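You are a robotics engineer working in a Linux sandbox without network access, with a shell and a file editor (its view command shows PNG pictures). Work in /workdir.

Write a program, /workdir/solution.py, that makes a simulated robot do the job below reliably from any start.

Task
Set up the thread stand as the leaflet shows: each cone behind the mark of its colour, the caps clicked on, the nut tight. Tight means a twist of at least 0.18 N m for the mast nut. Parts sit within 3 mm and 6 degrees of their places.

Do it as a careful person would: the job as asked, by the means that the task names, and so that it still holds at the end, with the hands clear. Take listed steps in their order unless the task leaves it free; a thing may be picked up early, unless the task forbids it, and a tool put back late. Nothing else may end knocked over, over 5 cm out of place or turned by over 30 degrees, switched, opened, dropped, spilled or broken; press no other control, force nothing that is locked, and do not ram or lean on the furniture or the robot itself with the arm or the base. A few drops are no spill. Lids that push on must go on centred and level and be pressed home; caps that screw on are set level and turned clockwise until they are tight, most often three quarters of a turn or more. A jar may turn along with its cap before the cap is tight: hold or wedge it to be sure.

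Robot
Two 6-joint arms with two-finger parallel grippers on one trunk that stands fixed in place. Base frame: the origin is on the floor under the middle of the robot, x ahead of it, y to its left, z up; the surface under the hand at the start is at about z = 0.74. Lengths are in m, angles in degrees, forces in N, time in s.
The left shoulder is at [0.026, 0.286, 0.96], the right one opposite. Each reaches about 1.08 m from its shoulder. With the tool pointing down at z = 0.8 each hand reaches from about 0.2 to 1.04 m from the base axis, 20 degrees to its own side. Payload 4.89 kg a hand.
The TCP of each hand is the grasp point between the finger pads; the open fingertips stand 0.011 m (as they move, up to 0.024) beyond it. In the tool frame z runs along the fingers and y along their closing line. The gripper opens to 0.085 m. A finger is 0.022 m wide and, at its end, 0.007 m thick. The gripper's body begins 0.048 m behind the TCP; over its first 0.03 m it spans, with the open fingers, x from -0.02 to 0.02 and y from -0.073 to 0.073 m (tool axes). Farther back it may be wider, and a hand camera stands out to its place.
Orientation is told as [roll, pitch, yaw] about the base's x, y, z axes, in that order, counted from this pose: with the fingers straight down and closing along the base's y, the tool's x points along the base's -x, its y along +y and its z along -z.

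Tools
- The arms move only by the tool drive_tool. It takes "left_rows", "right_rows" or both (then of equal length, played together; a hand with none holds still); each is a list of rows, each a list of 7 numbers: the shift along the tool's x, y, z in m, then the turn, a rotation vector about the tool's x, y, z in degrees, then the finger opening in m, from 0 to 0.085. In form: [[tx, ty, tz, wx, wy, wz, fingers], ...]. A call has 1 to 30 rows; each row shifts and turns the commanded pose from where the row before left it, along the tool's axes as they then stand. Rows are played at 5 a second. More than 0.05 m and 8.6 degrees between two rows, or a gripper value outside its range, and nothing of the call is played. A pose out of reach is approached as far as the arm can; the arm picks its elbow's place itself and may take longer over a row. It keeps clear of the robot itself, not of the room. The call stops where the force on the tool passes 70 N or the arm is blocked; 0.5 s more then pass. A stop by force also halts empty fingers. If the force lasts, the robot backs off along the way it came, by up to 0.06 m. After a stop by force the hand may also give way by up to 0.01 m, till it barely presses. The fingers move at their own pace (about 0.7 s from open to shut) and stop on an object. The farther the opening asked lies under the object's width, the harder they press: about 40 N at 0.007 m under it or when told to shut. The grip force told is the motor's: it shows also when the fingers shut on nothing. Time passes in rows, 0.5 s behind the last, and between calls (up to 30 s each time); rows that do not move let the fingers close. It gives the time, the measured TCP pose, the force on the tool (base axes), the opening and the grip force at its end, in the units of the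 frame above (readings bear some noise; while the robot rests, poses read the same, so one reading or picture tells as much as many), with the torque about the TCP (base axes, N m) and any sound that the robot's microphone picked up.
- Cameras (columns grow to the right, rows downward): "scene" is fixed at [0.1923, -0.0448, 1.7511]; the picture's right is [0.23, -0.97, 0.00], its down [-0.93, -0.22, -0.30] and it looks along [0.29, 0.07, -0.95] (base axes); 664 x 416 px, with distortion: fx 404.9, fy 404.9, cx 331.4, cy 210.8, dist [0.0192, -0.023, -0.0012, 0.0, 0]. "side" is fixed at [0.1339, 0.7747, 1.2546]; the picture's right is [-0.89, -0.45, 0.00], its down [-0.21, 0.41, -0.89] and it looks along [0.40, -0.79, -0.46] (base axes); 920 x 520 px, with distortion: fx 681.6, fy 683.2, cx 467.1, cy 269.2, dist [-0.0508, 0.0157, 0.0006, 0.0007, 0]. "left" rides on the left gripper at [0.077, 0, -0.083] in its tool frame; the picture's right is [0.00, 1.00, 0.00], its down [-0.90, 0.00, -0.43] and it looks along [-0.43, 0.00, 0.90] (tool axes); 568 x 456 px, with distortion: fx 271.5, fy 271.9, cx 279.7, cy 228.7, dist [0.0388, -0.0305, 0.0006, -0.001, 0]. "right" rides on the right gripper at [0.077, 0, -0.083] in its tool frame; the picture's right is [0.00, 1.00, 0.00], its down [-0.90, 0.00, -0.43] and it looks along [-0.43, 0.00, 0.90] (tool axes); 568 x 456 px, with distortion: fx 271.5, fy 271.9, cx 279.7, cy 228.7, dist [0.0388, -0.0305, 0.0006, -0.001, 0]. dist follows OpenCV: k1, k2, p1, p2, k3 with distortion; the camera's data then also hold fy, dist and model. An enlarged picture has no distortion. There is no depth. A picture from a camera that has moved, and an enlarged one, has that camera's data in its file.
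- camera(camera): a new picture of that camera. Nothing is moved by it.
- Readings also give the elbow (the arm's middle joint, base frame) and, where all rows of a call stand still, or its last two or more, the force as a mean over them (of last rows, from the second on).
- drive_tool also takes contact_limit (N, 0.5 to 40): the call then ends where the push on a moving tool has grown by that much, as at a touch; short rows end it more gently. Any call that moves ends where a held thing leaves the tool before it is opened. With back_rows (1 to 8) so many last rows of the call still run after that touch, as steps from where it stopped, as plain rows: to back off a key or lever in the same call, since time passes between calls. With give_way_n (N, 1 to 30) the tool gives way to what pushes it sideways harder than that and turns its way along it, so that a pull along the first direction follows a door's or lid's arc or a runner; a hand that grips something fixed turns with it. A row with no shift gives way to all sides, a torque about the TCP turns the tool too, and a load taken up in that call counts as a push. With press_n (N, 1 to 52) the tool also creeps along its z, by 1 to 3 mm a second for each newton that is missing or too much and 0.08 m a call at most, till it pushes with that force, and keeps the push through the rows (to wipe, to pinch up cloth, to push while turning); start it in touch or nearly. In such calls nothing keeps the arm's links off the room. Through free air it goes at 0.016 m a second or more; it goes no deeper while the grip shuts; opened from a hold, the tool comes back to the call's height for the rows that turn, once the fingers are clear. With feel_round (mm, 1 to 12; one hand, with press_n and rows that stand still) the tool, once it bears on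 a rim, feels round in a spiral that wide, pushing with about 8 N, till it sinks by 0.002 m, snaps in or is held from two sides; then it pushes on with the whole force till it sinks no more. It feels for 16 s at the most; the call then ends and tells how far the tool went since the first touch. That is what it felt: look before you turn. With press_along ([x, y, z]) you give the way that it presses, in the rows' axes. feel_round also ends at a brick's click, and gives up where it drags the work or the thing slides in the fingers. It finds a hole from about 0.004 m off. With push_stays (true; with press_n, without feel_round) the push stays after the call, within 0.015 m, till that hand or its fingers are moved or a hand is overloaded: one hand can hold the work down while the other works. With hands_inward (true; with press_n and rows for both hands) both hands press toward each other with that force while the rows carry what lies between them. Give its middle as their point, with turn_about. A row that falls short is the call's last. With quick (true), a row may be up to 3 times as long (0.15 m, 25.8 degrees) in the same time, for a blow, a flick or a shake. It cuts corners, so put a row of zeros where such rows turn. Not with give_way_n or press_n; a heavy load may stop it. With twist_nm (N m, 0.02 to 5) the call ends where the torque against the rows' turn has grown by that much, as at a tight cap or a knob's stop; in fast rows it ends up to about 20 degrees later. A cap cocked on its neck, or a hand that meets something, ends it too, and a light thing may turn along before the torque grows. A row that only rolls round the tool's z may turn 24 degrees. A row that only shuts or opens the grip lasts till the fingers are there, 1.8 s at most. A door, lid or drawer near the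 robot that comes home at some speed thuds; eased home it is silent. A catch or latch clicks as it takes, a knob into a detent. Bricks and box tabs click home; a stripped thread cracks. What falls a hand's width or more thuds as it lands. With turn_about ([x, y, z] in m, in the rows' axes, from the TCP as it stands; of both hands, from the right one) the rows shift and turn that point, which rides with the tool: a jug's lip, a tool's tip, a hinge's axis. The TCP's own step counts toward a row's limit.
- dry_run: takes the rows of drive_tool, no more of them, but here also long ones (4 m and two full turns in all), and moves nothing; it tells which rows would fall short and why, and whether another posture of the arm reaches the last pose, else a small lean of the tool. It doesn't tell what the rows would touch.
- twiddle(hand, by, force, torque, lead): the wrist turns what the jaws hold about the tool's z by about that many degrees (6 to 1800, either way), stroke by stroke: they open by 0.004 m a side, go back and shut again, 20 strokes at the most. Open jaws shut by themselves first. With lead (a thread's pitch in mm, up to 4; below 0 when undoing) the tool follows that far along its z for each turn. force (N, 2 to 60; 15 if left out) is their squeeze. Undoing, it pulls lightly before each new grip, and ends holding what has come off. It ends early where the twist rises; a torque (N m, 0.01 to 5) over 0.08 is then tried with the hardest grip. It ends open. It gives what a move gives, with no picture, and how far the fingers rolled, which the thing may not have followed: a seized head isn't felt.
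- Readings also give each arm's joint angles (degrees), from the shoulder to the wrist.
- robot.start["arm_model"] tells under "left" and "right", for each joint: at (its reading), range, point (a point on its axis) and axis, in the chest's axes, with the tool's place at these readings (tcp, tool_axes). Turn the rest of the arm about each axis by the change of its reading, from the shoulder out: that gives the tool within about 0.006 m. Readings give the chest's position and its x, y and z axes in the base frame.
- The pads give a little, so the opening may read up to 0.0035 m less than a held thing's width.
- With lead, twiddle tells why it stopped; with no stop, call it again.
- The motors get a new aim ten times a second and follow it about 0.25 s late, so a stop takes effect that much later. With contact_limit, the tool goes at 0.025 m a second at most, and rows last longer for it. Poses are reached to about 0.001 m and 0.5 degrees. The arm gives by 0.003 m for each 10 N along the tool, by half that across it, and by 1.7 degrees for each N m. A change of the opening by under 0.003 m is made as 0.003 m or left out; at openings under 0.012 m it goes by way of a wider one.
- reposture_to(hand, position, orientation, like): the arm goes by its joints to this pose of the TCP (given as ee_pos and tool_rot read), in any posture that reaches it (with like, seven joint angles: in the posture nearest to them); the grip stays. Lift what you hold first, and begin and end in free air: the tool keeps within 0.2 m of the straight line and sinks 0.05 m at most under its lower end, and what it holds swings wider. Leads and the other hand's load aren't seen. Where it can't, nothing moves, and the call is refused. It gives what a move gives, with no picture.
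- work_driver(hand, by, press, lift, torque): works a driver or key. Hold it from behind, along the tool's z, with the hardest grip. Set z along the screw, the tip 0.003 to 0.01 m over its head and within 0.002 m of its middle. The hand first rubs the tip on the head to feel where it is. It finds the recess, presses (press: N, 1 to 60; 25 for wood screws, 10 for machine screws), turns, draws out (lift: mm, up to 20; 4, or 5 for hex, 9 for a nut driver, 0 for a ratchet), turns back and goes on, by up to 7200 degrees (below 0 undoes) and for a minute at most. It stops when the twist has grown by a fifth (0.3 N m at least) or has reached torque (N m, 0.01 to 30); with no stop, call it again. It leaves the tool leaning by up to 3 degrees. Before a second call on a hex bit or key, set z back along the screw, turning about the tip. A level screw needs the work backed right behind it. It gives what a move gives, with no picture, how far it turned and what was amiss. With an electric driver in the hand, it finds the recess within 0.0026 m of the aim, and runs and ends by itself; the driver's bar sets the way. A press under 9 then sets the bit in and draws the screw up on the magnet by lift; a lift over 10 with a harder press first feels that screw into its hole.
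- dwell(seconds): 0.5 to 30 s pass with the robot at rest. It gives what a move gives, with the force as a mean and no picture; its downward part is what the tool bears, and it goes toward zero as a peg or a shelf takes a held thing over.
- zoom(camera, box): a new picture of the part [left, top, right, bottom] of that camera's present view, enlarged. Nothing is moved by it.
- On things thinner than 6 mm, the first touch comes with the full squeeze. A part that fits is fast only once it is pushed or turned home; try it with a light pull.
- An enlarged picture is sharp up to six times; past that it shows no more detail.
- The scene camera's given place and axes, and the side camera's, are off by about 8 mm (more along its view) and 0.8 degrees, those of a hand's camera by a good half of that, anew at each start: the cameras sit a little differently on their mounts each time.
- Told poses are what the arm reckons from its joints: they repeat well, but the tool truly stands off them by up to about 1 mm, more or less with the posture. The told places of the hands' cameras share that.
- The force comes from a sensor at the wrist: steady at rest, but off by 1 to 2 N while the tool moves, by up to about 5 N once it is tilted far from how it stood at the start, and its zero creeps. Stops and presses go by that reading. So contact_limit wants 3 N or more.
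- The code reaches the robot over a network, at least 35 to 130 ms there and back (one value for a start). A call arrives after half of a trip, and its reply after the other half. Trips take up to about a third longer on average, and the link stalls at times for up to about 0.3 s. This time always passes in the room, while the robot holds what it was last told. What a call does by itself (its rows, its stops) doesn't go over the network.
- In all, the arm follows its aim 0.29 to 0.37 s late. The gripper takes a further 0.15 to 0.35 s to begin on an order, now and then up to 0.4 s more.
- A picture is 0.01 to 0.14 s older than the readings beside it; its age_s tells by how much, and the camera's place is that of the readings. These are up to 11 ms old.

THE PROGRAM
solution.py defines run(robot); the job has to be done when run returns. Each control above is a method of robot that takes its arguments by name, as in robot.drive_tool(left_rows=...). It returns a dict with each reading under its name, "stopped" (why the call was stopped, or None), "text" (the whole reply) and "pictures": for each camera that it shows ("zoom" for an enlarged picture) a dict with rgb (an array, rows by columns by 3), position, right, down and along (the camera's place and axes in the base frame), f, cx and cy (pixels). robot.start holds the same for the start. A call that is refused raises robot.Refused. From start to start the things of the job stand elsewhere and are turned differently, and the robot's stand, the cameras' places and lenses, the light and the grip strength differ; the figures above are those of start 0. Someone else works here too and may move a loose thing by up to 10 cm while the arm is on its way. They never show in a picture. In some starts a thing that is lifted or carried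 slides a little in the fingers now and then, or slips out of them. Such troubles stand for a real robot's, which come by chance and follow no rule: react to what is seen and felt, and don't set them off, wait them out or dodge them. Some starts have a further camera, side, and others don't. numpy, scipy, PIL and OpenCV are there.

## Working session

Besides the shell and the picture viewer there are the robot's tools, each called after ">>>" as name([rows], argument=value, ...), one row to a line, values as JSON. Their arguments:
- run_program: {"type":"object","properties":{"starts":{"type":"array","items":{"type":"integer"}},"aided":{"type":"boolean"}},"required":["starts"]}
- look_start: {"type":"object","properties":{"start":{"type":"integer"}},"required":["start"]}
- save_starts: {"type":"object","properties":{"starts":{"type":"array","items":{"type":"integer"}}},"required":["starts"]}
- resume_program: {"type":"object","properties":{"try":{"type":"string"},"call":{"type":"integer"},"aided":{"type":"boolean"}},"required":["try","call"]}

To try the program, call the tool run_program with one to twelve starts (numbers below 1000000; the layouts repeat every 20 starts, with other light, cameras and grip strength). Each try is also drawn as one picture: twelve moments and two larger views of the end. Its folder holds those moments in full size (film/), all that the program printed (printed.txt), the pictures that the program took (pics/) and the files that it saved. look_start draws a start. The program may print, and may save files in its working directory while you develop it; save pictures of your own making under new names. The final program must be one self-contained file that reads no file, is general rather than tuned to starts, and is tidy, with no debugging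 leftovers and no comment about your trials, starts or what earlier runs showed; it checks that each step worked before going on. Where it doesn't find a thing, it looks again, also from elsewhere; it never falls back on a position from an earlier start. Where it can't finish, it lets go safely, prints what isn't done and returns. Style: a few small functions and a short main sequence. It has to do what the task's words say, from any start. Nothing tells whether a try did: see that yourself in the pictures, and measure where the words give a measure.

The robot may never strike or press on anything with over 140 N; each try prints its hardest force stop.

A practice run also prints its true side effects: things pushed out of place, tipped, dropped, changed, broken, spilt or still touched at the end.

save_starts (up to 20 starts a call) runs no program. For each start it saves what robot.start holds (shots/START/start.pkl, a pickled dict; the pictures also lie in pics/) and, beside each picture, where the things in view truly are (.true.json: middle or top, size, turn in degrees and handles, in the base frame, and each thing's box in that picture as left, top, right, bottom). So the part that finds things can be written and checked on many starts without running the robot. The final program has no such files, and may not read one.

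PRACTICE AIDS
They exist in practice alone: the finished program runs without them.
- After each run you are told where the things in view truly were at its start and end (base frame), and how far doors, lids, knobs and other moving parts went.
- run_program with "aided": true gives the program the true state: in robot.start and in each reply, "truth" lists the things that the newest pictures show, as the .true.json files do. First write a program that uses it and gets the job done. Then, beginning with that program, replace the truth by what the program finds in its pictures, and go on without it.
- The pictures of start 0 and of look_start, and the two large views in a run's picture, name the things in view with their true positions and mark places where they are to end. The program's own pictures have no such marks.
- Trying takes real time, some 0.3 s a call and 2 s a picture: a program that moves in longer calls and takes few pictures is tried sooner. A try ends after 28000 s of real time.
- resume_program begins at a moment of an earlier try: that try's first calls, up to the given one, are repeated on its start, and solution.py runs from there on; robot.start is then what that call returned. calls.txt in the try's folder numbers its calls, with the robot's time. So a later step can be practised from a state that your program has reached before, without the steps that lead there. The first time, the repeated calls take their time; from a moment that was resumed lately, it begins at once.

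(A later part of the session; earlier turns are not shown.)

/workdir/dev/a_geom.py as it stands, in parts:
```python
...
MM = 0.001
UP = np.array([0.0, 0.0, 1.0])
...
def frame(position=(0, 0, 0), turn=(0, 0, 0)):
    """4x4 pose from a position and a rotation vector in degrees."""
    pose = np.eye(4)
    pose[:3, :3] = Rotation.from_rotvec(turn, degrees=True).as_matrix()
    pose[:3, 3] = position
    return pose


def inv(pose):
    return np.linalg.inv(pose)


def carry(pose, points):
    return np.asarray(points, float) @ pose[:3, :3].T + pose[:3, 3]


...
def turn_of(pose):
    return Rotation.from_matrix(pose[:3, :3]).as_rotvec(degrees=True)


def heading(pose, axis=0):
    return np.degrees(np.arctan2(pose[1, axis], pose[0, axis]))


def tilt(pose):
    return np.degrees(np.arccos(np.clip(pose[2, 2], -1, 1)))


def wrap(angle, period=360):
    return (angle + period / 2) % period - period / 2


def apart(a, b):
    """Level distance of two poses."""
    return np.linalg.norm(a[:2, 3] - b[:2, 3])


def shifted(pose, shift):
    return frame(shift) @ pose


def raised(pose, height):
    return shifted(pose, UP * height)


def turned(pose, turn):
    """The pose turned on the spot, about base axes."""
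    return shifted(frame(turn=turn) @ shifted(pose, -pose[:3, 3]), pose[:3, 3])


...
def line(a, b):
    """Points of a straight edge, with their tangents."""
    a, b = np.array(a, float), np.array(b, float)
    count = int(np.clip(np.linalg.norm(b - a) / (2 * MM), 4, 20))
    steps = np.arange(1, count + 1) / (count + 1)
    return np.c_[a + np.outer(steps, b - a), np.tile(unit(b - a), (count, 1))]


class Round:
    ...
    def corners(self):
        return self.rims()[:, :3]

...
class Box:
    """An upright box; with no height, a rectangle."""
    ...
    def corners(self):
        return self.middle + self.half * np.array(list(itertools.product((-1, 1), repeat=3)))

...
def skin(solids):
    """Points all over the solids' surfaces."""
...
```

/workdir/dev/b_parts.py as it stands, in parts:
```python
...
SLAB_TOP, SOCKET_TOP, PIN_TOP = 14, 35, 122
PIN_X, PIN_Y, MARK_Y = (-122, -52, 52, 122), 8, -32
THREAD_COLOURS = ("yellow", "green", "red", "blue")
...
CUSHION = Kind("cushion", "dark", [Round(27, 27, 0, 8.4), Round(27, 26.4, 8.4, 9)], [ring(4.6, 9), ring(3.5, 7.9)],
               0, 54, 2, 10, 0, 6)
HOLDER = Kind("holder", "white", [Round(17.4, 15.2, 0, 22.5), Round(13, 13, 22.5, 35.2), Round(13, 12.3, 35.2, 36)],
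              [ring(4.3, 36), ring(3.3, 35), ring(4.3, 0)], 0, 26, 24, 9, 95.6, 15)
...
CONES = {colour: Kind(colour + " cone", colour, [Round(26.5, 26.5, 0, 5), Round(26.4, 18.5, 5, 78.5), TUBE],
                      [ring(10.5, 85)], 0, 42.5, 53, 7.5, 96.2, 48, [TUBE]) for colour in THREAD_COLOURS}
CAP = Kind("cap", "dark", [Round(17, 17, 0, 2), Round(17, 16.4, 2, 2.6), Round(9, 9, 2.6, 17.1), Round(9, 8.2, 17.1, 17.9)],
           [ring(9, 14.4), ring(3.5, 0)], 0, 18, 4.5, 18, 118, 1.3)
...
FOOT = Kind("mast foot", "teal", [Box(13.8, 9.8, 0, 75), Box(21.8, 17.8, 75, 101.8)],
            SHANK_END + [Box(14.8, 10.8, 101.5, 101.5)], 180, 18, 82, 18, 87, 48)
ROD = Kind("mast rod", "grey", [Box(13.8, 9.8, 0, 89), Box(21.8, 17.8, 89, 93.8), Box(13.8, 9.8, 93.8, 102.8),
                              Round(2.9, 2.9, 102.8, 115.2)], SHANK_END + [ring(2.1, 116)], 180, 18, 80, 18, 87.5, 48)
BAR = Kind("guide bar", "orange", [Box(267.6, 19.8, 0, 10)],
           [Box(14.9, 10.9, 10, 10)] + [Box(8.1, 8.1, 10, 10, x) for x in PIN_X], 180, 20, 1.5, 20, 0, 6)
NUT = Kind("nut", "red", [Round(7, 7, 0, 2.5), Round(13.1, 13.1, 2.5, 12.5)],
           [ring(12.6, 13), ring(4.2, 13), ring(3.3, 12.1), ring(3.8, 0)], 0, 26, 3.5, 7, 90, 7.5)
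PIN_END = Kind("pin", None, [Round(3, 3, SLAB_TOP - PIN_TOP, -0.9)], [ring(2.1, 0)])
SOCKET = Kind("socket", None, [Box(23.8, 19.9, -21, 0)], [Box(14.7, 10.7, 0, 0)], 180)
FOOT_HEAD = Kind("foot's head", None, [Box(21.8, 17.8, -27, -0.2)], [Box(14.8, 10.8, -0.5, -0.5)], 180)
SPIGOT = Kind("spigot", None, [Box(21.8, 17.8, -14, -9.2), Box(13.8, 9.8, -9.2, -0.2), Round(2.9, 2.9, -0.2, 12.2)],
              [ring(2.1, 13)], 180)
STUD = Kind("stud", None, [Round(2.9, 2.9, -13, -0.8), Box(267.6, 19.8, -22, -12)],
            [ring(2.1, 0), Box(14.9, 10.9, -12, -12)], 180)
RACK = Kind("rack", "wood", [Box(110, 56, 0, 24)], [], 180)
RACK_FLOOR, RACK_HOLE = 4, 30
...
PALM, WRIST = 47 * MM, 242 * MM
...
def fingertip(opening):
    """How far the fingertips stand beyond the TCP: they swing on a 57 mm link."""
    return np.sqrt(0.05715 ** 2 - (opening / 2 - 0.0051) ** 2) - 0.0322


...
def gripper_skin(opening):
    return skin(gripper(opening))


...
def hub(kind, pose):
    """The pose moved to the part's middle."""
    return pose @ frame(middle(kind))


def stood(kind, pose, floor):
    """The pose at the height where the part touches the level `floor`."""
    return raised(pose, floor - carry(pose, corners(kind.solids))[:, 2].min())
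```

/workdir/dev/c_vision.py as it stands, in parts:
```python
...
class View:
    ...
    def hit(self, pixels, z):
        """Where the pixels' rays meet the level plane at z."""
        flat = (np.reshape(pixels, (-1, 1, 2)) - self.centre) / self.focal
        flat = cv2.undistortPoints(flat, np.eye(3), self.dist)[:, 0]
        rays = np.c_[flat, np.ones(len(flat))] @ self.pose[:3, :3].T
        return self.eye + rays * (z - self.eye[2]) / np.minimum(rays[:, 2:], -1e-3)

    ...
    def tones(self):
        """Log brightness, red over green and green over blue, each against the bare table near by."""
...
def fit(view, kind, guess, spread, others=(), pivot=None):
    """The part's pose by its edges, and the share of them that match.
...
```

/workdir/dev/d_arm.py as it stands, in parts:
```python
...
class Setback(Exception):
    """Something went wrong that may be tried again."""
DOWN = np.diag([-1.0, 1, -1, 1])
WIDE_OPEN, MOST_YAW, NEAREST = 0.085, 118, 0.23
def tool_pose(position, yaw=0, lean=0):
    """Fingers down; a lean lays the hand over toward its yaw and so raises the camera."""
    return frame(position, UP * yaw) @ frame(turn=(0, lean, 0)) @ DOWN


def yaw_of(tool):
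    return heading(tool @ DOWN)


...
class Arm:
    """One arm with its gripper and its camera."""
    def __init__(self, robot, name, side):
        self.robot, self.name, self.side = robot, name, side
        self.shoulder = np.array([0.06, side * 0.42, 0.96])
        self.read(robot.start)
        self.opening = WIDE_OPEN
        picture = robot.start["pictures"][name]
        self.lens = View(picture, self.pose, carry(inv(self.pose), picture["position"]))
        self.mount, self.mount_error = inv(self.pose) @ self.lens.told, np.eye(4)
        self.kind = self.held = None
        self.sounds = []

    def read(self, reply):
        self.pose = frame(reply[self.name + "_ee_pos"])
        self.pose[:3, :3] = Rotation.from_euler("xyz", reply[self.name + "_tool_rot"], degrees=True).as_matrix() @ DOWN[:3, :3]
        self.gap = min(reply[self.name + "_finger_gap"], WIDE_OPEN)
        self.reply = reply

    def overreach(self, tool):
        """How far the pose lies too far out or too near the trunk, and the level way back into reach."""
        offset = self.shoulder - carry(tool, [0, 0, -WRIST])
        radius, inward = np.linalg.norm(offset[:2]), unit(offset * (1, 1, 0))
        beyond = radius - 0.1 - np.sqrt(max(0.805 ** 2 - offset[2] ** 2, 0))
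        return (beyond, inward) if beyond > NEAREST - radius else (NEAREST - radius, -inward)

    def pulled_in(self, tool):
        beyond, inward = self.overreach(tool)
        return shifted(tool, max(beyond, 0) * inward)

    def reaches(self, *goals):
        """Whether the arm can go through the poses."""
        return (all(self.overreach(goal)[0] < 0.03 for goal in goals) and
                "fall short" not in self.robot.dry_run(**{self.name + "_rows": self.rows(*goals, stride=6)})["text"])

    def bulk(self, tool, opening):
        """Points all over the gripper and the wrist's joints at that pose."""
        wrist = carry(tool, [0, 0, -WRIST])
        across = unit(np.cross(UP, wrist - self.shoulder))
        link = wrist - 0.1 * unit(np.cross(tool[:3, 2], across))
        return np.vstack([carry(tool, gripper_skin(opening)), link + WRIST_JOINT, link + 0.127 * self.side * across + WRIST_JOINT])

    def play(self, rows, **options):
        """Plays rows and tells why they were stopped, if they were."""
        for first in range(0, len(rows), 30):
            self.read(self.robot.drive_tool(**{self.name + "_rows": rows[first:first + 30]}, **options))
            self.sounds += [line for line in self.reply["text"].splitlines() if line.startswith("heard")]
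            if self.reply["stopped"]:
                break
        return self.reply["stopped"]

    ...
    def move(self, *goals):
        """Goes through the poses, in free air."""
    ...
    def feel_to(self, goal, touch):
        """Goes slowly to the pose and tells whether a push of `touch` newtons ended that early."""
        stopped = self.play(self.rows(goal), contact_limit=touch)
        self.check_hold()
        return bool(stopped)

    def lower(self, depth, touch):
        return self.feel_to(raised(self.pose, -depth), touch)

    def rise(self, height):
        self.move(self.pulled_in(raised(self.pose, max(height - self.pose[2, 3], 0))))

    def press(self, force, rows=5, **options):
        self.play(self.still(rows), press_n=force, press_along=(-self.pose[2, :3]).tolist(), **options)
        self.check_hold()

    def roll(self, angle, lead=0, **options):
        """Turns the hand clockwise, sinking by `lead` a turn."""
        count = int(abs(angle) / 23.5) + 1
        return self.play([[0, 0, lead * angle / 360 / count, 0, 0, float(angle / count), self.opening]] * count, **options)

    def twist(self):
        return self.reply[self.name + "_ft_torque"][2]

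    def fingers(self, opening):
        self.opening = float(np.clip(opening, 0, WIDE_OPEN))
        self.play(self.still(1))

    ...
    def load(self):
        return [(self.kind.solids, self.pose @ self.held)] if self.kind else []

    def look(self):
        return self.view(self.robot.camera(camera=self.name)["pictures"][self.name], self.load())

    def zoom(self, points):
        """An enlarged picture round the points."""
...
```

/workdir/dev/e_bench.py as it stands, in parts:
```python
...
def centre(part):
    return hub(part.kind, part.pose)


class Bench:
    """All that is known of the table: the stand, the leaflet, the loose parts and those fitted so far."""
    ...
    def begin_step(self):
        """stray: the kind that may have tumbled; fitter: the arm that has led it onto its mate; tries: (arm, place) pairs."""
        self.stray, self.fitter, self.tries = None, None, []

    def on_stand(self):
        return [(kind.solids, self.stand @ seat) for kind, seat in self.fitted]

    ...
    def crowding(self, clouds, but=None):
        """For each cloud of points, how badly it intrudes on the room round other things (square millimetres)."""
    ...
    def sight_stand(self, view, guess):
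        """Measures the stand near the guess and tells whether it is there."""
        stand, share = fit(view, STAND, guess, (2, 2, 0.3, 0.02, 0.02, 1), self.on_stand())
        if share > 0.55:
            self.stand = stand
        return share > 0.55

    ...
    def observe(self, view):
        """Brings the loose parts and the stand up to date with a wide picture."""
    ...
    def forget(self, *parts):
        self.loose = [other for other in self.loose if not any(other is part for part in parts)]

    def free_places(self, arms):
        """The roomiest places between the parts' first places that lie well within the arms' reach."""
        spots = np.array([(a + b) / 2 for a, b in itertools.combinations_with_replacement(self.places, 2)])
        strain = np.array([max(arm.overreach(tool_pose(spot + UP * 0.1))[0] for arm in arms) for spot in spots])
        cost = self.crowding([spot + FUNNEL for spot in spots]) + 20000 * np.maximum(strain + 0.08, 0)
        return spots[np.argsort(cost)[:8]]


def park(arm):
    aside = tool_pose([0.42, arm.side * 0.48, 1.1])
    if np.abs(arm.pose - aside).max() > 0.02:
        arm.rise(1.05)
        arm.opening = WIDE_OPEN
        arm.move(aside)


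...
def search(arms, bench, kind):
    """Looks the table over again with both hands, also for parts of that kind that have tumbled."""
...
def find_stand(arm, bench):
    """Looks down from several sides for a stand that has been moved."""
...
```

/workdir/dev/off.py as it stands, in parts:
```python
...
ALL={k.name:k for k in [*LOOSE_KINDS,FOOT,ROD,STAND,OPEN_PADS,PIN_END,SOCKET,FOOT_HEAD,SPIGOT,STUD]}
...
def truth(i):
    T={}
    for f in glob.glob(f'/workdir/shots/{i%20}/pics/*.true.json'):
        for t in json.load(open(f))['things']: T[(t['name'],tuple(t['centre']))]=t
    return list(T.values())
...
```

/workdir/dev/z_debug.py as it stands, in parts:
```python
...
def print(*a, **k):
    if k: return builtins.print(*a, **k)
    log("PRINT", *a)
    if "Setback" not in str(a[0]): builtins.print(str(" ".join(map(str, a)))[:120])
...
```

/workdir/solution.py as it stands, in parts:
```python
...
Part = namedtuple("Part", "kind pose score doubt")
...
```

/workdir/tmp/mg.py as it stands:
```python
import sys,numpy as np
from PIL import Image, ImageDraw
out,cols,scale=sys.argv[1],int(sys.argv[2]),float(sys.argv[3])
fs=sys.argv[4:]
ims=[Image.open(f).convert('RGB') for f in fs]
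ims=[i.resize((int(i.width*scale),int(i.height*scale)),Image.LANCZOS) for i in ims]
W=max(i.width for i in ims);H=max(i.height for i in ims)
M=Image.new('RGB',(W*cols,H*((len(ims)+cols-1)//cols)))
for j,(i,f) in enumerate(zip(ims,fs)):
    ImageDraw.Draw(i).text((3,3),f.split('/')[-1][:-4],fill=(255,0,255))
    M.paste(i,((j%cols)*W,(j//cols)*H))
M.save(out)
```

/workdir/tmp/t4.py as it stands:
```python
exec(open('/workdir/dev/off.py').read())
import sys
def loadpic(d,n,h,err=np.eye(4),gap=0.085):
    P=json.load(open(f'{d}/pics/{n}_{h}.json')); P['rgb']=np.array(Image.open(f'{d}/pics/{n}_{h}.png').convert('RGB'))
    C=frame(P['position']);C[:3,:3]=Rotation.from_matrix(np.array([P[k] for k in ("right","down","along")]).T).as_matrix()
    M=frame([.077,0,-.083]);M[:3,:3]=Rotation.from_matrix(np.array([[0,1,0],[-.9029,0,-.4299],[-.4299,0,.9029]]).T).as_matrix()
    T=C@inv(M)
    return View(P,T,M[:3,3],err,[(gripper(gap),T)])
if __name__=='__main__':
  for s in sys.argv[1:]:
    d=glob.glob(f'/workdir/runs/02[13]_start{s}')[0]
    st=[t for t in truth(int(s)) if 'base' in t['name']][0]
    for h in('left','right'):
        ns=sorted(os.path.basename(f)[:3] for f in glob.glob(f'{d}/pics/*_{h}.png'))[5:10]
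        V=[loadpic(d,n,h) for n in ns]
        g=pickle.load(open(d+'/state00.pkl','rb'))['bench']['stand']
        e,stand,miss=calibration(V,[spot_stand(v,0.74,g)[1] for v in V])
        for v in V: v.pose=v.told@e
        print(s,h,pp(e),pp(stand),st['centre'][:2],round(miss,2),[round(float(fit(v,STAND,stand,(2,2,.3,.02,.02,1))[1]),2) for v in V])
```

```bash
cd /workdir && cat > dev/f_job.py <<'EOF'


# ---------------------------------------------------------------- taking parts up and putting them down

Grip = namedtuple("Grip", "yaw lean opening")
MARGIN = 6 * MM
LEANS, LEAN_RANGE = (0, 20, -20, 55, -40), (-42, 57)


def hang(kind):
    """How far the underside of a part that is held the usual way lies below the TCP."""
    return kind.tips * MM + fingertip(kind.width * MM)


def upright(pose):
    return tilt(pose) < 8


def upright_lean(held):
    """The hand's lean at which the held part is upright."""
    return np.degrees(np.arctan2(held[0, 2], -held[2, 2]))


def awkward(kind, held):
    """Whether a part that is held so needs a new grip before it can be fitted."""
    return abs(upright_lean(held)) > 15 or held[2, 3] < hang(kind) - 6 * MM


def standable(held):
    """Whether the wrist can turn the held part upright, or near enough for it to settle."""
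    return LEAN_RANGE[0] - 22 < upright_lean(held) < LEAN_RANGE[1] + 22


def grip_yaws(kind, pose, liked=0):
    """The hand's yaws at which the jaws close squarely on the part."""
    if kind.period:
        yaws = heading(pose, int(abs(pose[2, 1]) < 0.7)) + np.array([-90, 90])
    elif 8 < tilt(pose) < 172:
        yaws = heading(pose, 2) + np.array([0, 180])
    else:
        yaws = liked + np.arange(0, 360, 15)
    return [yaw for yaw in wrap(yaws) if abs(yaw) < MOST_YAW]


def tool_on(kind, pose, yaw, lean):
    """The tool's pose that grips the part, with the fingertips clear of the table and of the part's own flange."""
    tip = fingertip(kind.width * MM)
    pad, floor = (kind.tips + 5, pose[2, 3] + kind.tips * MM) if upright(pose) else (kind.waist, lowest(kind, pose) + 2 * MM)
    tool = tool_pose(carry(pose, UP * pad * MM), yaw, lean) @ frame([4 * MM * np.sign(lean), 0, 5 * MM - tip])
    return raised(tool, max(floor - carry(tool, [[-0.011, 0, tip], [0.011, 0, tip]])[:, 2].min(), 0))


def drawn_back(kind, pose, tool):
    """The tool drawn back along the fingers until the part lies in full view before them."""
    return tool @ frame(UP * (carry(inv(tool) @ pose, corners(kind.solids))[:, 2].min() - 0.04))


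def choose_grip(arm, bench, part, kind, pose):
    """The grip within reach that has the most room and needs the fewest further grips."""
    options = []
    for yaw, lean in itertools.product(grip_yaws(kind, pose, yaw_of(arm.pose)), LEANS[:3] if upright(pose) else LEANS):
        tool = tool_on(kind, pose, yaw, lean)
        held, near = inv(tool) @ pose, drawn_back(kind, pose, tool)
        width = kind.width * MM if upright(pose) else np.ptp(carry(held, corners(kind.solids))[:, 1])
        grip = Grip(yaw, lean, round(width + 2 * MARGIN, 3))
        passes = int(awkward(kind, held)) + int(not standable(held))
        cost = bench.crowding([np.vstack([arm.bulk(tool, grip.opening), arm.bulk(near, grip.opening)])], part)[0]
        options.append((cost + 130 * passes + 0.3 * abs(lean) + 0.1 * abs(yaw), grip, near, tool))
    for cost, grip, near, tool in sorted(options, key=lambda option: option[0]):
        if cost < 900 and arm.reaches(*route(arm, bench, near), tool):
            return grip
    raise Setback(f"the {arm.name} hand can't get at the {kind.name}")


def route(arm, bench, goal):
    """The way up over everything, across before the leaflet with the fingers down, and down to the goal."""
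    plumb = [tool_pose(pose[:3, 3], yaw_of(pose)) for pose in (arm.pose, goal)]
    height = max(bench.top() + 0.02 + max(map(arm.hang, (arm.pose, *plumb, goal))), 0.93)
    start, *across, end = (raised(pose, max(height - pose[2, 3], 0)) for pose in (arm.pose, *plumb, goal))
    fronts = [shifted(pose, -bench.leaflet[:3, 0] * max(carry(inv(bench.leaflet), pose[:3, 3])[0], 0)) for pose in across]
    return [*map(arm.pulled_in, (start, *fronts[:1 if apart(start, end) < 0.05 else 2], end)), goal]


def travel(arm, bench, goal):
    arm.move(*route(arm, bench, arm.pulled_in(goal)))


def candidates(bench, kind):
    return [part for part in bench.loose if part.kind is kind or part.kind is RACK and kind in (FOOT, ROD)]


def stances(bench, view, part):
    """How a part may stand or lie, given the find: the mast's parts stand in the rack."""
    if part.kind is RACK:
        return [part.pose @ frame([side * RACK_HOLE * MM, 0, RACK_FLOOR * MM]) for side in (-1, 1)]
    strays = [pose for likely in bench.strays(view) for _, pose in likely]
    return [part.pose] + [pose for pose in strays if apart(hub(part.kind, pose), centre(part)) < 0.025]


def measure(arm, bench, part, kind, guesses, doubt):
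    """The part's pose from an enlarged picture."""
    view = arm.zoom(np.vstack([carry(pose, corners(kind.solids)) for pose in guesses]))
    others, lean = ([(RACK.solids, part.pose)], 0.3) if part.kind is RACK else ([], 0.1)

    def fitted(pose):
        if upright(pose):
            return fit(view, kind, pose, (doubt, doubt, 0.7, lean, lean, doubt if kind.period else 0.01), others)
        for slack in (doubt, 1.5):
            pose, share = fit(view, kind, pose, (slack, slack, 1, slack / 2, slack / 2, slack), pivot=frame(hub(kind, pose)[:3, 3]))
        return pose, share - 0.03

    pose, share = max(map(fitted, guesses), key=lambda found: found[1])
    if share < 0.5:
        bench.forget(part)
        raise Setback(f"no {kind.name} where it seemed to be")
    return pose


def centred(kind, held):
    """A part's pose in the tool frame once the jaws have centred it and lined it up with them."""
    spin = 90 if kind.period and abs(held[1, 0]) > 0.7 else 0
    return frame(held[:3, 3] * (1, 0, 1), (0, -upright_lean(held), 0)) @ DOWN @ frame(turn=UP * spin)


def inspect(arm, bench, part, kind):
    """Looks down on the part and gives it with its pose as they are now."""
    arm.opening = WIDE_OPEN
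    travel(arm, bench, tool_pose([*centre(part)[:2, 3], max(0.93, bench.top() + 0.05)], min(grip_yaws(kind, part.pose), key=abs)))
    view = arm.look()
    bench.observe(view)
    seen = [other for other in bench.loose if other.kind is part.kind and apart(centre(other), centre(part)) < 0.03]
    if not seen:
        raise Setback(f"the {kind.name} has been moved")
    part = max(seen, key=lambda other: other.score - other.doubt)
    return part, measure(arm, bench, part, kind, stances(bench, view, part), 5)


def pick(arm, bench, part, kind):
    """Looks at the part from above, then from near, grips it and lifts it."""
    part, pose = inspect(arm, bench, part, kind)
    yaw, lean, arm.opening = choose_grip(arm, bench, part, kind, pose)
    arm.move(*route(arm, bench, drawn_back(kind, pose, tool_on(kind, pose, yaw, lean))))
    pose = measure(arm, bench, part, kind, [pose], 2)
    tool = tool_on(kind, pose, yaw + min(wrap(np.array(grip_yaws(kind, pose, yaw)) - yaw, 180), key=abs), lean)
    arm.move(drawn_back(kind, pose, tool) @ frame(UP * 0.01))
    if arm.feel_to(tool, 5):
        raise Setback(f"the fingers met something on the way to the {kind.name}")
    opening = arm.opening
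    arm.fingers((kind.width - kind.squeeze) * MM)
    if not (kind.width - min(kind.squeeze - 1.5, 10)) * MM < arm.gap < opening - 1.5 * MARGIN:
        arm.fingers(opening)
        raise Setback(f"the fingers missed the {kind.name}")
    if part.kind is not RACK:
        bench.forget(part)
    arm.kind, arm.held = kind, centred(kind, inv(arm.pose) @ pose)


def sight_held(arm):
    """Measures how the part sits in the fingers; it may have slid."""
    kind, guess = arm.kind, arm.pose @ arm.held
    view = arm.zoom(carry(guess, np.clip(corners(kind.solids), -0.065, (0.065, 0.065, 1))))
    squash = np.diag([1, (arm.gap / MM + 0.5) / CUSHION.width if kind is CUSHION else 1, 1, 1])
    pads, best = arm.pose @ frame(UP * (fingertip(arm.gap) - 8 * MM)), 0
    for spread in ((0.5, 0.3, 0.6, 0.3, 0.6, 0.3), (2, 0.3, 3, 0.5, 4, 0.3), (4, 0.5, 6, 1, 10, 0.3)):
        pose, share = fit(view, kind, guess @ squash, spread, pivot=pads)
        if share > best + 0.08:
            arm.held, best = inv(arm.pose) @ pose @ inv(squash), share


def let_go(arm, bench):
    width, arm.kind, arm.held = max(arm.kind.width * MM, arm.gap), None, None
    arm.fingers(width + 2 * MARGIN)
    arm.rise(max(bench.top(), arm.pose[2, 3] - 0.01) + 0.06)


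def landing(arm, place, yaw):
    """The tool's pose that stands the held part on the place, or lays it there if the wrist can't turn it upright."""
    lean = upright_lean(arm.held)
    lean -= 0 if standable(arm.held) else np.sign(lean) * arm.kind.lying
    tool = tool_pose(place, yaw, np.clip(lean, *LEAN_RANGE))
    part = tool @ arm.held
    return shifted(tool, place - [*hub(arm.kind, part)[:2, 3], lowest(arm.kind, part)])


def put_down(arm, bench, users):
    """Sets the held part down on a free place that the arms `users` reach."""
    options = list(itertools.product(bench.free_places(users), (-105, -90, -75, 75, 90, 105)))
    tools = [landing(arm, *option) for option in options]
    costs = bench.crowding([np.vstack([arm.bulk(tool, WIDE_OPEN), carry(tool @ arm.held, skin(arm.kind.solids))]) for tool in tools])
    for i in np.argsort(costs + 2 * np.arange(len(costs))):
        if arm.reaches(*route(arm, bench, tools[i])):
            break
    else:
        raise Setback(f"there is no place for the {arm.kind.name}")
    arm.rise(arm.pose[2, 3] + 0.03)
    arm.move(*route(arm, bench, raised(tools[i], 0.05)))
    sight_held(arm)
    arm.move(raised(landing(arm, *options[i]), 0.025))
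    arm.lower(0.032, 4)
    bench.loose.append(Part(arm.kind, settled(arm.kind, arm.pose @ arm.held, bench.table), 1, 1))
    let_go(arm, bench)


def settled(kind, pose, floor):
    """How a part comes to rest that is let go on the table."""
    return frame([*pose[:2, 3], floor], UP * heading(pose)) if tilt(pose) < 30 else stood(kind, pose, floor)


# ---------------------------------------------------------------- fitting parts

# seat: the part's place in the stand's frame; mate: what it goes onto or into; entry: how far above the seat the two
# first meet.
Step = namedtuple("Step", "kind seat mate entry")
NUT_LEAD, NUT_TWIST, STROKE_YAW, MAST_PLAY = 1 * MM, 0.25, 112, 9


def steps(colours):
    """The leaflet's steps in their order."""
    def step(kind, x, z, mate, mate_top):
        return Step(kind, frame(MM * np.array([x, PIN_Y, z])), mate, (mate_top - z) * MM)

    layers = [([CUSHION] * 4, 14), ([HOLDER] * 4, 23), ([CONES[colour] for colour in colours], 23), ([CAP] * 4, 109)]
    return [step(kind, x, z, PIN_END, PIN_TOP) for kinds, z in layers for kind, x in zip(kinds, PIN_X)] + [
        step(FOOT, 0, 14, SOCKET, SOCKET_TOP), step(ROD, 0, 94, FOOT_HEAD, 116),
        step(BAR, 0, 188, SPIGOT, 197), step(NUT, 0, 199, STUD, 210)]


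def tool_for(arm, seat, yaw):
    """The tool's pose that puts the held part upright on the seat."""
    spin = heading(seat) + 180 * round(wrap(yaw - heading(seat)) / 180) if arm.kind.period else yaw
    return frame(seat[:3, 3], UP * spin) @ inv(arm.held)


def free_way(arm, step):
    """How far down its mate the part can be led before the pin would reach the palm."""
    return min(step.entry, arm.held[2, 3] + PALM - 0.004)


def fitting_yaw(arm, bench, step):
    """The hand's yaw with the most room on the stand, with the camera outward if it may be."""
    end = raised(bench.stand @ step.seat, step.entry - free_way(arm, step))
    inward = wrap(heading(bench.stand) + (180 if step.seat[0, 3] > 0 else 0))
    yaws = np.array(grip_yaws(arm.kind, end, inward))
    hand = gripper_skin(arm.kind.width * MM + 2 * MARGIN)
    costs = bench.crowding([carry(tool_for(arm, end, yaw), hand[np.hypot(*hand[:, :2].T) > 0.014]) for yaw in yaws])
    return yaws[np.argmin(costs + 0.1 * np.abs(yaws - inward))]


def sight_mate(arm, bench, step, yaw):
    """Brings the held part beside its mate and measures the stand, the part and the mate's top."""
    seat = bench.stand @ step.seat
    beside = raised(tool_for(arm, seat, yaw), bench.top() + 0.015 - seat[2, 3]) @ frame([-0.035, 0, 0])
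    travel(arm, bench, shifted(beside, -0.075 * bench.stand[:3, 1] * (arm.kind is BAR)))
    if not bench.sight_stand(arm.look(), bench.stand):
        find_stand(arm, bench)
        raise Setback("the stand had been moved")
    sight_held(arm)
    if awkward(arm.kind, arm.held):
        raise Setback(f"the {arm.kind.name} has turned in the fingers")
    top = raised(bench.stand @ step.seat, step.entry)
    view = arm.zoom(carry(top, corners([Box(30, 30, -25, 15)])))
    fixed = step.mate in (PIN_END, SOCKET)
    spread = (0.7, 0.7, 0.4, 0.05, 0.05, 0.05) if fixed else (1.5, 1.5, 0.7, 0.7, 0.7, 2)
    measured, share = fit(view, step.mate, top, spread, (bench.on_stand() if fixed else []) + arm.load())
    return measured if share > 0.5 else top


def enter(arm, bench, step):
    """Leads the held part onto its mate, and gives the tool's height at which it is home."""
    yaw = fitting_yaw(arm, bench, step)
    top = sight_mate(arm, bench, step, yaw)
    over, way = tool_for(arm, top, yaw), free_way(arm, step)
    arm.move(raised(over, arm.pose[2, 3] - over[2, 3]), raised(over, 0.016))
    arm.move(shifted(arm.pose, top[:3, 3] + UP * 0.004 - carry(arm.pose, arm.held[:3, 3])))
    touch, least = (4, 0.0025) if arm.kind is NUT else (12, min(0.4 * step.entry, 0.01))
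    missed_before, bench.fitter = bench.fitter, arm
    arm.lower(arm.pose[2, 3] - over[2, 3] + way, touch)
    if missed_before and over[2, 3] - arm.pose[2, 3] < least:
        arm.press(9, feel_round=4)
        arm.lower(arm.pose[2, 3] - over[2, 3] + way, touch)
    if over[2, 3] - arm.pose[2, 3] < least:
        raise Setback(f"the {arm.kind.name} missed the {step.mate.name}")
    return over[2, 3] - step.entry


def click_on(arm):
    """Presses the cap until it is heard to snap on, and tells whether it did."""
    for rows in (6, 15, 30):
        if not arm.clicked:
            arm.press(52, rows)
    return arm.clicked


def push_home(arm, home):
    for force in (15, 30, 50):
        arm.press(force)
        if arm.pose[2, 3] < home + 0.001:
            return
    raise Setback(f"the {arm.kind.name} does not go home")


def steady_bar(helper, bar):
    """Straddles one end of the guide bar, leaning outward, so that it stays parallel to the base."""
    yaw = min(grip_yaws(BAR, bar), key=lambda yaw: helper.side * yaw)
    fork = tool_pose(carry(bar, [0, 0, 0.005]), yaw) @ frame([0.12, 0, 0], (0, -50, 0)) @ frame([0, 0, -0.01])
    helper.opening = 0.06
    helper.move(raised(fork @ frame([0, 0, -0.06]), 0.06), fork @ frame([0, 0, -0.04]), fork)
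    helper.fingers(BAR.width * MM + 0.002)


def tighten(arm, slack):
    """Turns the gripped nut in small steps and tells whether the twist rose for good; `slack` is the reading without load."""
    twists = []
    for _ in range(26):
        arm.roll(8)
        twists.append(arm.twist() - slack)
        if twists[-1] > 1.5 * NUT_TWIST or min(twists[-2:]) > NUT_TWIST and len(twists) > 1:
            return True
    return np.median(twists[-6:]) > 0.85 * NUT_TWIST


def run_down(arm, bench, grip):
    """Turns the nut stroke by stroke until it is snug, then tight."""
    snug = False
    for _ in range(24):
        arm.fingers(NUT.width * MM + 1.5 * MARGIN)
        arm.roll(yaw_of(arm.pose) - STROKE_YAW)
        arm.move(tool_pose(grip, STROKE_YAW))
        slack = arm.twist()
        arm.fingers(0)
        if arm.gap < NUT.width * MM - 0.003:
            bench.fitter = None
            raise Setback("the nut is not on the stud")
        if snug and tighten(arm, slack):
            return
        snug = arm.roll(yaw_of(arm.pose) + STROKE_YAW, NUT_LEAD, twist_nm=0.1)
    raise Setback("the nut does not get tight")


def screw_down(arm, helper, bench, step):
    """Screws the nut on while the other hand steadies the bar."""
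    grip = carry(bench.stand @ step.seat, UP * hang(NUT))
    arm.move(tool_pose(grip + UP * 0.04, yaw_of(arm.pose)))
    try:
        steady_bar(helper, turned(bench.stand @ bench.fitted[-1][1], UP * MAST_PLAY / 4))
        run_down(arm, bench, grip)
    finally:
        arm.fingers(NUT.width * MM + 2 * MARGIN)
        helper.fingers(0.06)
        helper.move(helper.pose @ frame([0, 0, -0.05]))
        park(helper)
        arm.rise(grip[2] + 0.05)


def seated(arm, bench, step):
    """Whether the part is seen in its place, from the hand's side or else from another."""
    seat = bench.stand @ step.seat
    for swing in (0, 40, -80):
        if swing:
            arm.move(tool_pose(arm.pose[:3, 3], yaw_of(arm.pose) - swing * np.sign(yaw_of(arm.pose))))
        view = arm.zoom(carry(seat, corners(step.kind.solids)))
        pose, share = fit(view, step.kind, seat, (1.5, 1.5, 2, 1, 1, 1.5 if step.kind.period else 0.01), bench.on_stand())
        if share > 0.5 and np.linalg.norm(pose[:3, 3] - seat[:3, 3]) < 0.0035 and np.linalg.norm(turn_of(inv(seat) @ pose)) < 6:
            return True
    return False


# ---------------------------------------------------------------- the job

def partner(arms, arm):
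    return arms[arm is arms[0]]


def over_seat(bench, step):
    return tool_pose(carry(bench.stand @ step.seat, UP * (step.entry + hang(step.kind) + 0.01)))


def take(arms, bench, step):
    """The arm best placed for it takes up the likeliest part; tumbled parts go first."""
    def effort(part, arm):
        to_part, to_seat = (arm.overreach(tool)[0] for tool in (tool_pose(centre(part)[:3, 3] + UP * 0.1), over_seat(bench, step)))
        tries = sum(other is arm and apart(place, centre(part)) < 0.03 for other, place in bench.tries)
        way = 0.02 * (apart(part.pose, bench.stand @ step.seat) - arm.side * part.pose[1, 3])
        return (30 * max(to_part, 0) + 0.5 * (to_seat > 0) + max(to_part, to_seat, -0.1) + way
                + 0.3 * (tries + upright(part.pose) + (part.kind is RACK)) - part.score)

    if not candidates(bench, step.kind):
        raise Setback(f"no {step.kind.name} was found")
    part, arm = min(itertools.product(candidates(bench, step.kind), arms), key=lambda pair: effort(*pair))
    bench.tries.append((arm, centre(part)))
    park(partner(arms, arm))
    pick(arm, bench, part, step.kind)
    return arm


def fetch(arms, bench, step):
    """The arm that holds the step's part ready; by way of the table it is stood up, or passed to the other hand."""
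    for _ in range(6):
        arm = next((arm for arm in arms if arm.kind), None) or take(arms, bench, step)
        mine, other = (hand.overreach(over_seat(bench, step))[0] for hand in (arm, partner(arms, arm)))
        if mine > max(other, 0):
            put_down(arm, bench, arms)
        elif awkward(arm.kind, arm.held):
            put_down(arm, bench, [arm])
        else:
            return arm
    raise Setback(f"no good grip on the {step.kind.name} was had")


def install(arm, bench, step):
    """Puts the held part on its mate, presses it home where it is a push fit, and lets go."""
    arm.clicked = False
    home = enter(arm, bench, step)
    if step.kind is CAP and not click_on(arm):
        bench.doubtful.append("a cap was not heard to click")
    if step.kind in (FOOT, ROD, BAR):
        push_home(arm, home)
    let_go(arm, bench)


def confirm(arms, bench, step):
    """Counts the step as done, unless its part is not in its place but lies about."""
    in_place = seated(bench.fitter, bench, step)
    bench.fitted.append((step.kind, step.seat))
    if not in_place:
        search(arms, bench, step.kind)
        needed = sum(later.kind is step.kind for later in steps(bench.colours)[len(bench.fitted):])
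        if sum(part.kind is step.kind and part.score > 0.65 for part in bench.loose) > needed:
            bench.fitted, bench.fitter = bench.fitted[:-1], None
            raise Setback(f"the {step.kind.name} is not in its place")
        bench.doubtful.append(f"a {step.kind.name} was not seen to sit right")


def assemble(arms, bench, step, attempt):
    """One step of the leaflet, or what is left of it after a setback."""
    holding = any(arm.kind for arm in arms)
    if attempt == 0:
        bench.begin_step()
    elif not holding and not bench.fitter:
        search(arms, bench, step.kind)
    if holding or not bench.fitter:
        install(fetch(arms, bench, step), bench, step)
    if step.kind is NUT:
        screw_down(bench.fitter, partner(arms, bench.fitter), bench, step)
    confirm(arms, bench, step)


def persist(arms, bench, action, *arguments):
    """Repeats the action after setbacks, with the hands drawn up first."""
    for attempt in range(14):
        try:
            for arm in arms if attempt else []:
                arm.rise(bench.top() + 0.025 + arm.hang(arm.pose))
            return action(arms, bench, *arguments, attempt)
        except (Setback, arms[0].robot.Refused) as setback:
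            print("Setback:", setback)
    raise Setback("too many setbacks")


def withdraw(arms, bench, attempt):
    for arm in arms:
        if arm.kind:
            put_down(arm, bench, [arm])
        park(arm)


def run(robot):
    arms, bench = [Arm(robot, "left", 1), Arm(robot, "right", -1)], Bench()
    with contextlib.suppress(Setback):
        persist(arms, bench, get_bearings)
        for step in steps(bench.colours):
            persist(arms, bench, assemble, step)
    with contextlib.suppress(Setback):
        persist(arms, bench, withdraw)
    undone = [f"{step.kind.name} not fitted" for step in steps(bench.colours or THREAD_COLOURS)[len(bench.fitted):]]
    print("; ".join(undone + bench.doubtful) or "The thread stand is set up.")
EOF
python3 - <<'EOF'
def sub(path, old, new, count=1):
    s = open(path).read()
    assert s.count(old) >= 1, (path, old)
    open(path, 'w').write(s.replace(old, new, count))
sub('/workdir/dev/b_parts.py', '''def stood(kind, pose, floor):
    """The pose at the height where the part touches the level `floor`."""
    return raised(pose, floor - carry(pose, corners(kind.solids))[:, 2].min())''', '''def lowest(kind, pose):
    return carry(pose, corners(kind.solids))[:, 2].min()


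def stood(kind, pose, floor):
    """The pose at the height where the part touches the level `floor`."""
    return raised(pose, floor - lowest(kind, pose))''')
sub('/workdir/dev/d_arm.py', "self.sounds = []", "self.clicked = False")
sub('/workdir/dev/d_arm.py', '''            self.sounds += [line for line in self.reply["text"].splitlines() if line.startswith("heard")]
''', '''            sounds = " ".join(line for line in self.reply["text"].splitlines() if line.startswith("heard"))
            self.clicked |= "snap" in sounds or "click" in sounds
''')
EOF
grep -h -o "heard.\{0,60\}" runs/023_*/log.txt | sed 's/[0-9.]\+/N/g' | sort | uniq -c | sort -rn | head
```

```text
     19 heard: snap
      4 heard: thud / stopped in row N (left hand): the held thing left t
      1 heard: thud / stopped in row N (right hand): the held thing left 
      1 heard: thud / stopped in row N (right hand): the held thing left
      1 heard: snap / stopped in row N (right hand): the force on the too
```

```bash
cd /workdir && python3 - <<'EOF'
def sub(path, old, new, count=1):
    s = open(path).read()
    assert s.count(old) >= 1, (path, old)
    open(path, 'w').write(s.replace(old, new, count))
F='/workdir/dev/f_job.py'
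sub(F, "return [*map(arm.pulled_in, (start, *fronts[:1 if apart(start, end) < 0.05 else 2], end)), goal]", "return [*map(arm.pulled_in, (start, *(fronts if apart(start, end) > 0.08 else []), end)), goal]")
sub(F, '''def grip_yaws(''', '''def resting_lean(kind, held):
    """The hand's lean at which the held part would rest on the table: upright if it may be, else on its side."""
    lean = upright_lean(held)
    return lean if standable(held) else min(wrap(lean + np.array([-1, 1]) * kind.lying), key=lambda lean: abs(lean - np.mean(LEAN_RANGE)))


def grip_yaws(''')
sub(F, '''    lean = upright_lean(arm.held)
    lean -= 0 if standable(arm.held) else np.sign(lean) * arm.kind.lying
    tool = tool_pose(place, yaw, np.clip(lean, *LEAN_RANGE))
''', '''    tool = tool_pose(place, yaw, np.clip(resting_lean(arm.kind, arm.held), *LEAN_RANGE))
''')
sub(F, '''        passes = int(awkward(kind, held)) + int(not standable(held))
''', '''        passes, rest = int(awkward(kind, held)) + int(not standable(held)), resting_lean(kind, held)
''')
sub(F, "options.append((cost + 130 * passes + 0.3 * abs(lean) + 0.1 * abs(yaw), grip, near, tool))", "cost += 130 * passes + 3 * abs(rest - np.clip(rest, *LEAN_RANGE)) + 0.3 * abs(lean) + 0.1 * abs(yaw)\n        options.append((cost, grip, near, tool))")
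sub(F, '''Step = namedtuple("Step", "kind seat mate entry")''', '''Step = namedtuple("Step", "number kind seat mate entry")''')
sub(F, '''    def step(kind, x, z, mate, mate_top):
        return Step(kind, frame(MM * np.array([x, PIN_Y, z])), mate, (mate_top - z) * MM)

    layers = [([CUSHION] * 4, 14), ([HOLDER] * 4, 23), ([CONES[colour] for colour in colours], 23), ([CAP] * 4, 109)]
    return [step(kind, x, z, PIN_END, PIN_TOP) for kinds, z in layers for kind, x in zip(kinds, PIN_X)] + [
        step(FOOT, 0, 14, SOCKET, SOCKET_TOP), step(ROD, 0, 94, FOOT_HEAD, 116),
        step(BAR, 0, 188, SPIGOT, 197), step(NUT, 0, 199, STUD, 210)]
''', '''    layers = [([CUSHION] * 4, 14), ([HOLDER] * 4, 23), ([CONES[colour] for colour in colours], 23), ([CAP] * 4, 109)]
    on_pins = [(kind, x, z, PIN_END, PIN_TOP) for kinds, z in layers for kind, x in zip(kinds, PIN_X)]
    mast = [(FOOT, 0, 14, SOCKET, SOCKET_TOP), (ROD, 0, 94, FOOT_HEAD, 116), (BAR, 0, 188, SPIGOT, 197), (NUT, 0, 199, STUD, 210)]
    return [Step(number, kind, frame(MM * np.array([x, PIN_Y, z])), mate, (mate_top - z) * MM)
            for number, (kind, x, z, mate, mate_top) in enumerate(on_pins + mast)]
''')
sub(F, "    bench.fitted.append((step.kind, step.seat))\n", "    bench.fitted[step.number:] = [(step.kind, step.seat)]\n")
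sub(F, "steps(bench.colours)[len(bench.fitted):])\n        if sum", "steps(bench.colours)[step.number + 1:])\n        if sum")
sub(F, "steady_bar(helper, turned(bench.stand @ bench.fitted[-1][1], UP * MAST_PLAY / 4))", "steady_bar(helper, turned(bench.stand @ bench.fitted[step.number - 1][1], UP * MAST_PLAY / 4))")
EOF
cat > tmp/t5.py <<'EOF'
exec(open('/workdir/tmp/t4.py').read().split("if __name__")[0])
import sys,re
def bench_of(f):
    S=pickle.load(open(f,'rb')); b=Bench(); b.__dict__.update({k:v for k,v in S['bench'].items() if k not in('stray','fitter','tries')})
    b.loose=[Part(ALL[p[0]],*p[1:]) for p in b.loose]; b.fitted=[(ALL[k],s) for k,s in b.fitted]
    return b,{a['name']:a['mount_error'] for a in S['arms']},S['n']
if __name__=='__main__':
  for run,state,kind in [('021_start44','state06_1',HOLDER),('023_start47','state09_1',CONES['green']),('023_start48','state10_1',CONES['red']),('023_start49','state11_1',CONES['blue']),('023_start52','state08_1',CONES['yellow']),('023_start53','state06_1',HOLDER)]:
    d='/workdir/runs/'+run
    b,err,n=bench_of(f'{d}/{state}.pkl'); b.stray=kind
    fs=sorted(glob.glob(d+'/pics/*_left.png')+glob.glob(d+'/pics/*_right.png'))
    print(run,n,len(fs),fs[-1][-14:])
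    for f in fs[-10:-2]:
        num,h=os.path.basename(f)[:-4].split('_')
        v=loadpic(d,num,h,err[h]); t=time.time()
        L=b.strays(v)
        print('  ',num,h,'%.1fs'%(time.time()-t),' | '.join(' '.join(f"{s:.2f}/{tilt(p):.0f}/{heading(p,2):.0f}" for s,p in l[:3])+f" @{hub(kind,l[0][1])[0,3]*1000:.0f},{hub(kind,l[0][1])[1,3]*1000:.0f} n{len(l)}" for l in L))
EOF
python3 tmp/t5.py 2>&1 | cut -c1-260
```

```text
021_start44 168 117 s/488_left.png
   459 left 0.3s 0.95/96/-95 0.87/76/-95 0.83/114/-95 @804,388 n8
   466 left 0.3s 0.90/96/-91 0.85/114/-76 0.81/114/44 @805,389 n8
   468 left 0.6s 0.92/96/-97 0.89/114/-82 0.85/76/-97 @805,388 n8
   470 left 0.6s 0.46/76/-37 0.45/96/173 0.45/96/-22 @804,-159 n8 | 0.96/96/-92 0.91/114/-77 0.90/76/-107 @804,390 n8
   472 left 0.6s 
   476 right 0.3s 0.73/114/-14 0.72/96/-44 0.70/76/-44 @915,-178 n8
   478 right 0.6s 0.78/114/-13 0.77/96/-28 0.77/114/167 @921,-177 n8
   480 right 0.6s 0.57/76/-37 0.57/96/158 0.57/76/158 @795,-156 n8 | 0.94/96/-91 0.91/76/-106 0.90/114/-91 @806,390 n8
023_start47 248 123 /511_right.png
   482 right 0.3s 0.86/76/-123 0.81/96/57 0.80/114/-108 @555,121 n8
   487 left 0.3s 0.87/96/-121 0.83/76/-121 0.83/96/74 @557,119 n7
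   495 left 0.0s 
   497 left 0.3s 0.81/76/73 0.80/96/-107 0.79/76/-122 @563,137 n8
   499 left 0.3s 0.85/96/-120 0.85/76/-120 0.84/114/-120 @559,126 n7
   501 left 0.3s 0.87/76/-122 0.82/96/58 0.80/96/-122 @555,119 n8
   505 right 0.3s 
   507 right 0.0s 
023_start48 249 114 /495_right.png
   470 right 0.0s 
   472 right 0.0s 
   479 left 0.0s 
   481 left 0.3s 0.50/114/-29 0.44/0/0 0.43/96/-14 @876,210 n8
   483 left 0.0s 
   485 left 0.0s 
   489 right 0.0s 
   491 right 0.0s 
023_start49 264 119 /537_right.png
   511 right 0.3s 0.69/96/96 0.66/114/96 0.64/76/96 @486,125 n8
   513 right 0.3s 0.71/96/96 0.69/114/81 0.66/114/-69 @485,123 n8
   519 left 0.3s 0.79/76/100 0.77/96/100 0.76/96/-80 @484,123 n8
   521 left 0.3s 0.77/76/94 0.76/96/94 0.76/96/-86 @489,123 n8
   525 left 0.3s 0.64/96/96 0.62/114/81 0.59/114/-84 @488,126 n8
   527 left 0.3s 0.71/96/81 0.67/114/96 0.65/96/-84 @490,124 n8
   531 right 0.3s 
   533 right 0.0s 
023_start52 239 118 s/509_left.png
   479 left 0.3s 0.85/96/137 0.78/114/137 0.76/96/-43 @650,226 n7
   486 left 0.3s 0.82/76/141 0.81/96/141 0.79/96/-39 @639,231 n8
   488 left 0.3s 0.85/76/136 0.85/114/136 0.84/96/136 @645,232 n8
   491 left 0.3s 0.75/96/138 0.72/114/138 0.70/96/-27 @645,229 n8
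   493 left 0.3s 
   497 right 0.3s 
   499 right 0.0s 
   501 right 0.3s 0.77/96/137 0.73/114/137 0.71/96/-28 @646,231 n8
023_start53 207 135 s/545_left.png
   517 left 0.6s 0.51/76/-121 0.50/76/-31 0.49/114/164 @403,498 n8 | 0.91/96/112 0.90/114/112 0.84/76/127 @525,314 n8
   524 left 0.3s 0.93/114/115 0.92/96/115 0.85/76/130 @524,314 n8
   526 left 0.9s 0.93/96/117 0.84/76/117 0.83/114/117 @524,315 n8
   528 left 0.6s 0.94/114/112 0.92/76/127 0.92/96/112 @524,314 n8
   530 left 0.9s 0.93/96/119 0.92/114/104 0.87/76/134 @525,316 n8
   535 right 0.3s 
   537 right 0.0s 
   539 right 0.6s 0.94/114/113 0.92/76/128 0.91/96/113 @524,315 n8
```

```bash
cd /workdir && python3 tmp/mg.py tmp/m.png 3 0.8 runs/023_start48/pics/{479,481,483}_left.png runs/021_start44/pics/478_right.png runs/023_start49/pics/519_left.png runs/023_start47/pics/487_left.png
```

```text
(no output)
```

View /workdir/tmp/m.png

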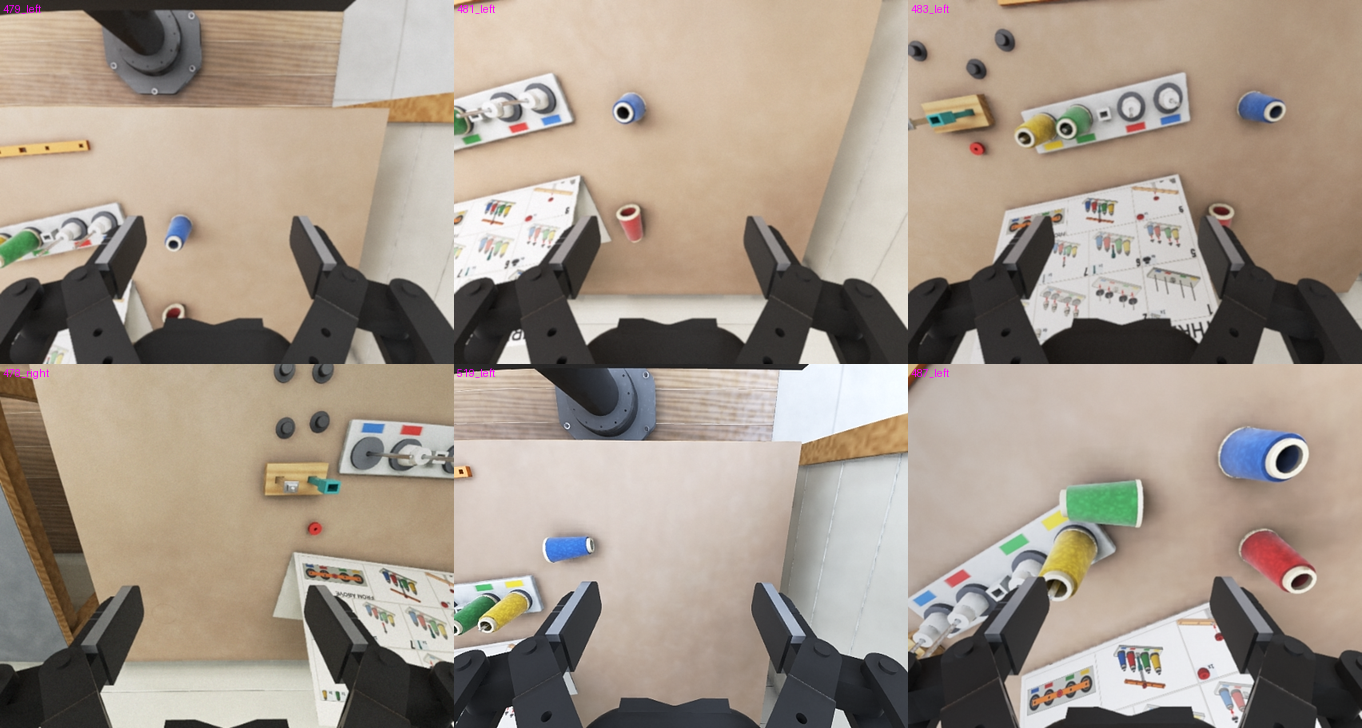

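```bash
cd /workdir && cat > tmp/t6.py <<'EOF'
exec(open('/workdir/tmp/t5.py').read().split("if __name__")[0])
d='/workdir/runs/021_start44';b,err,n=bench_of(d+'/state06_1.pkl')
v=loadpic(d,'478','right',err['right'])
print(carry(inv(b.leaflet),v.hit(np.array([[341.,316],[368,236]]),0.74))*1000)
d='/workdir/runs/023_start48';b,err,n=bench_of(d+'/state10_1.pkl')
v=loadpic(d,'481','left',err['left'])
print(carry(inv(b.leaflet),v.hit(np.array([[195.,301],[158,220]]),0.74))*1000)
print(v.tones[262:300:6,210:232:4].round(2).transpose(2,0,1)[1:])
EOF
python3 tmp/t6.py; for s in 0 5; do python3 -c "
exec(open('/workdir/dev/off.py').read())
print([ (t['name'],t['centre'],t['size']) for t in truth($s) if 'leaf' in t['name'] or 'card' in t['name']][:2])"; done
```

```text
[]
[]Traceback (most recent call last):
  File "/workdir/tmp/t6.py", line 1, in <module>
    exec(open('/workdir/tmp/t5.py').read().split("if __name__")[0])
    ~~~~^^^^^^^^^^^^^^^^^^^^^^^^^^^^^^^^^^^^^^^^^^^^^^^^^^^^^^^^^^^
  File "<string>", line 1
    exec(open('/workdir/tmp/t4.py').read().split("
                                                 ^
SyntaxError: unterminated string literal (detected at line 1)
```

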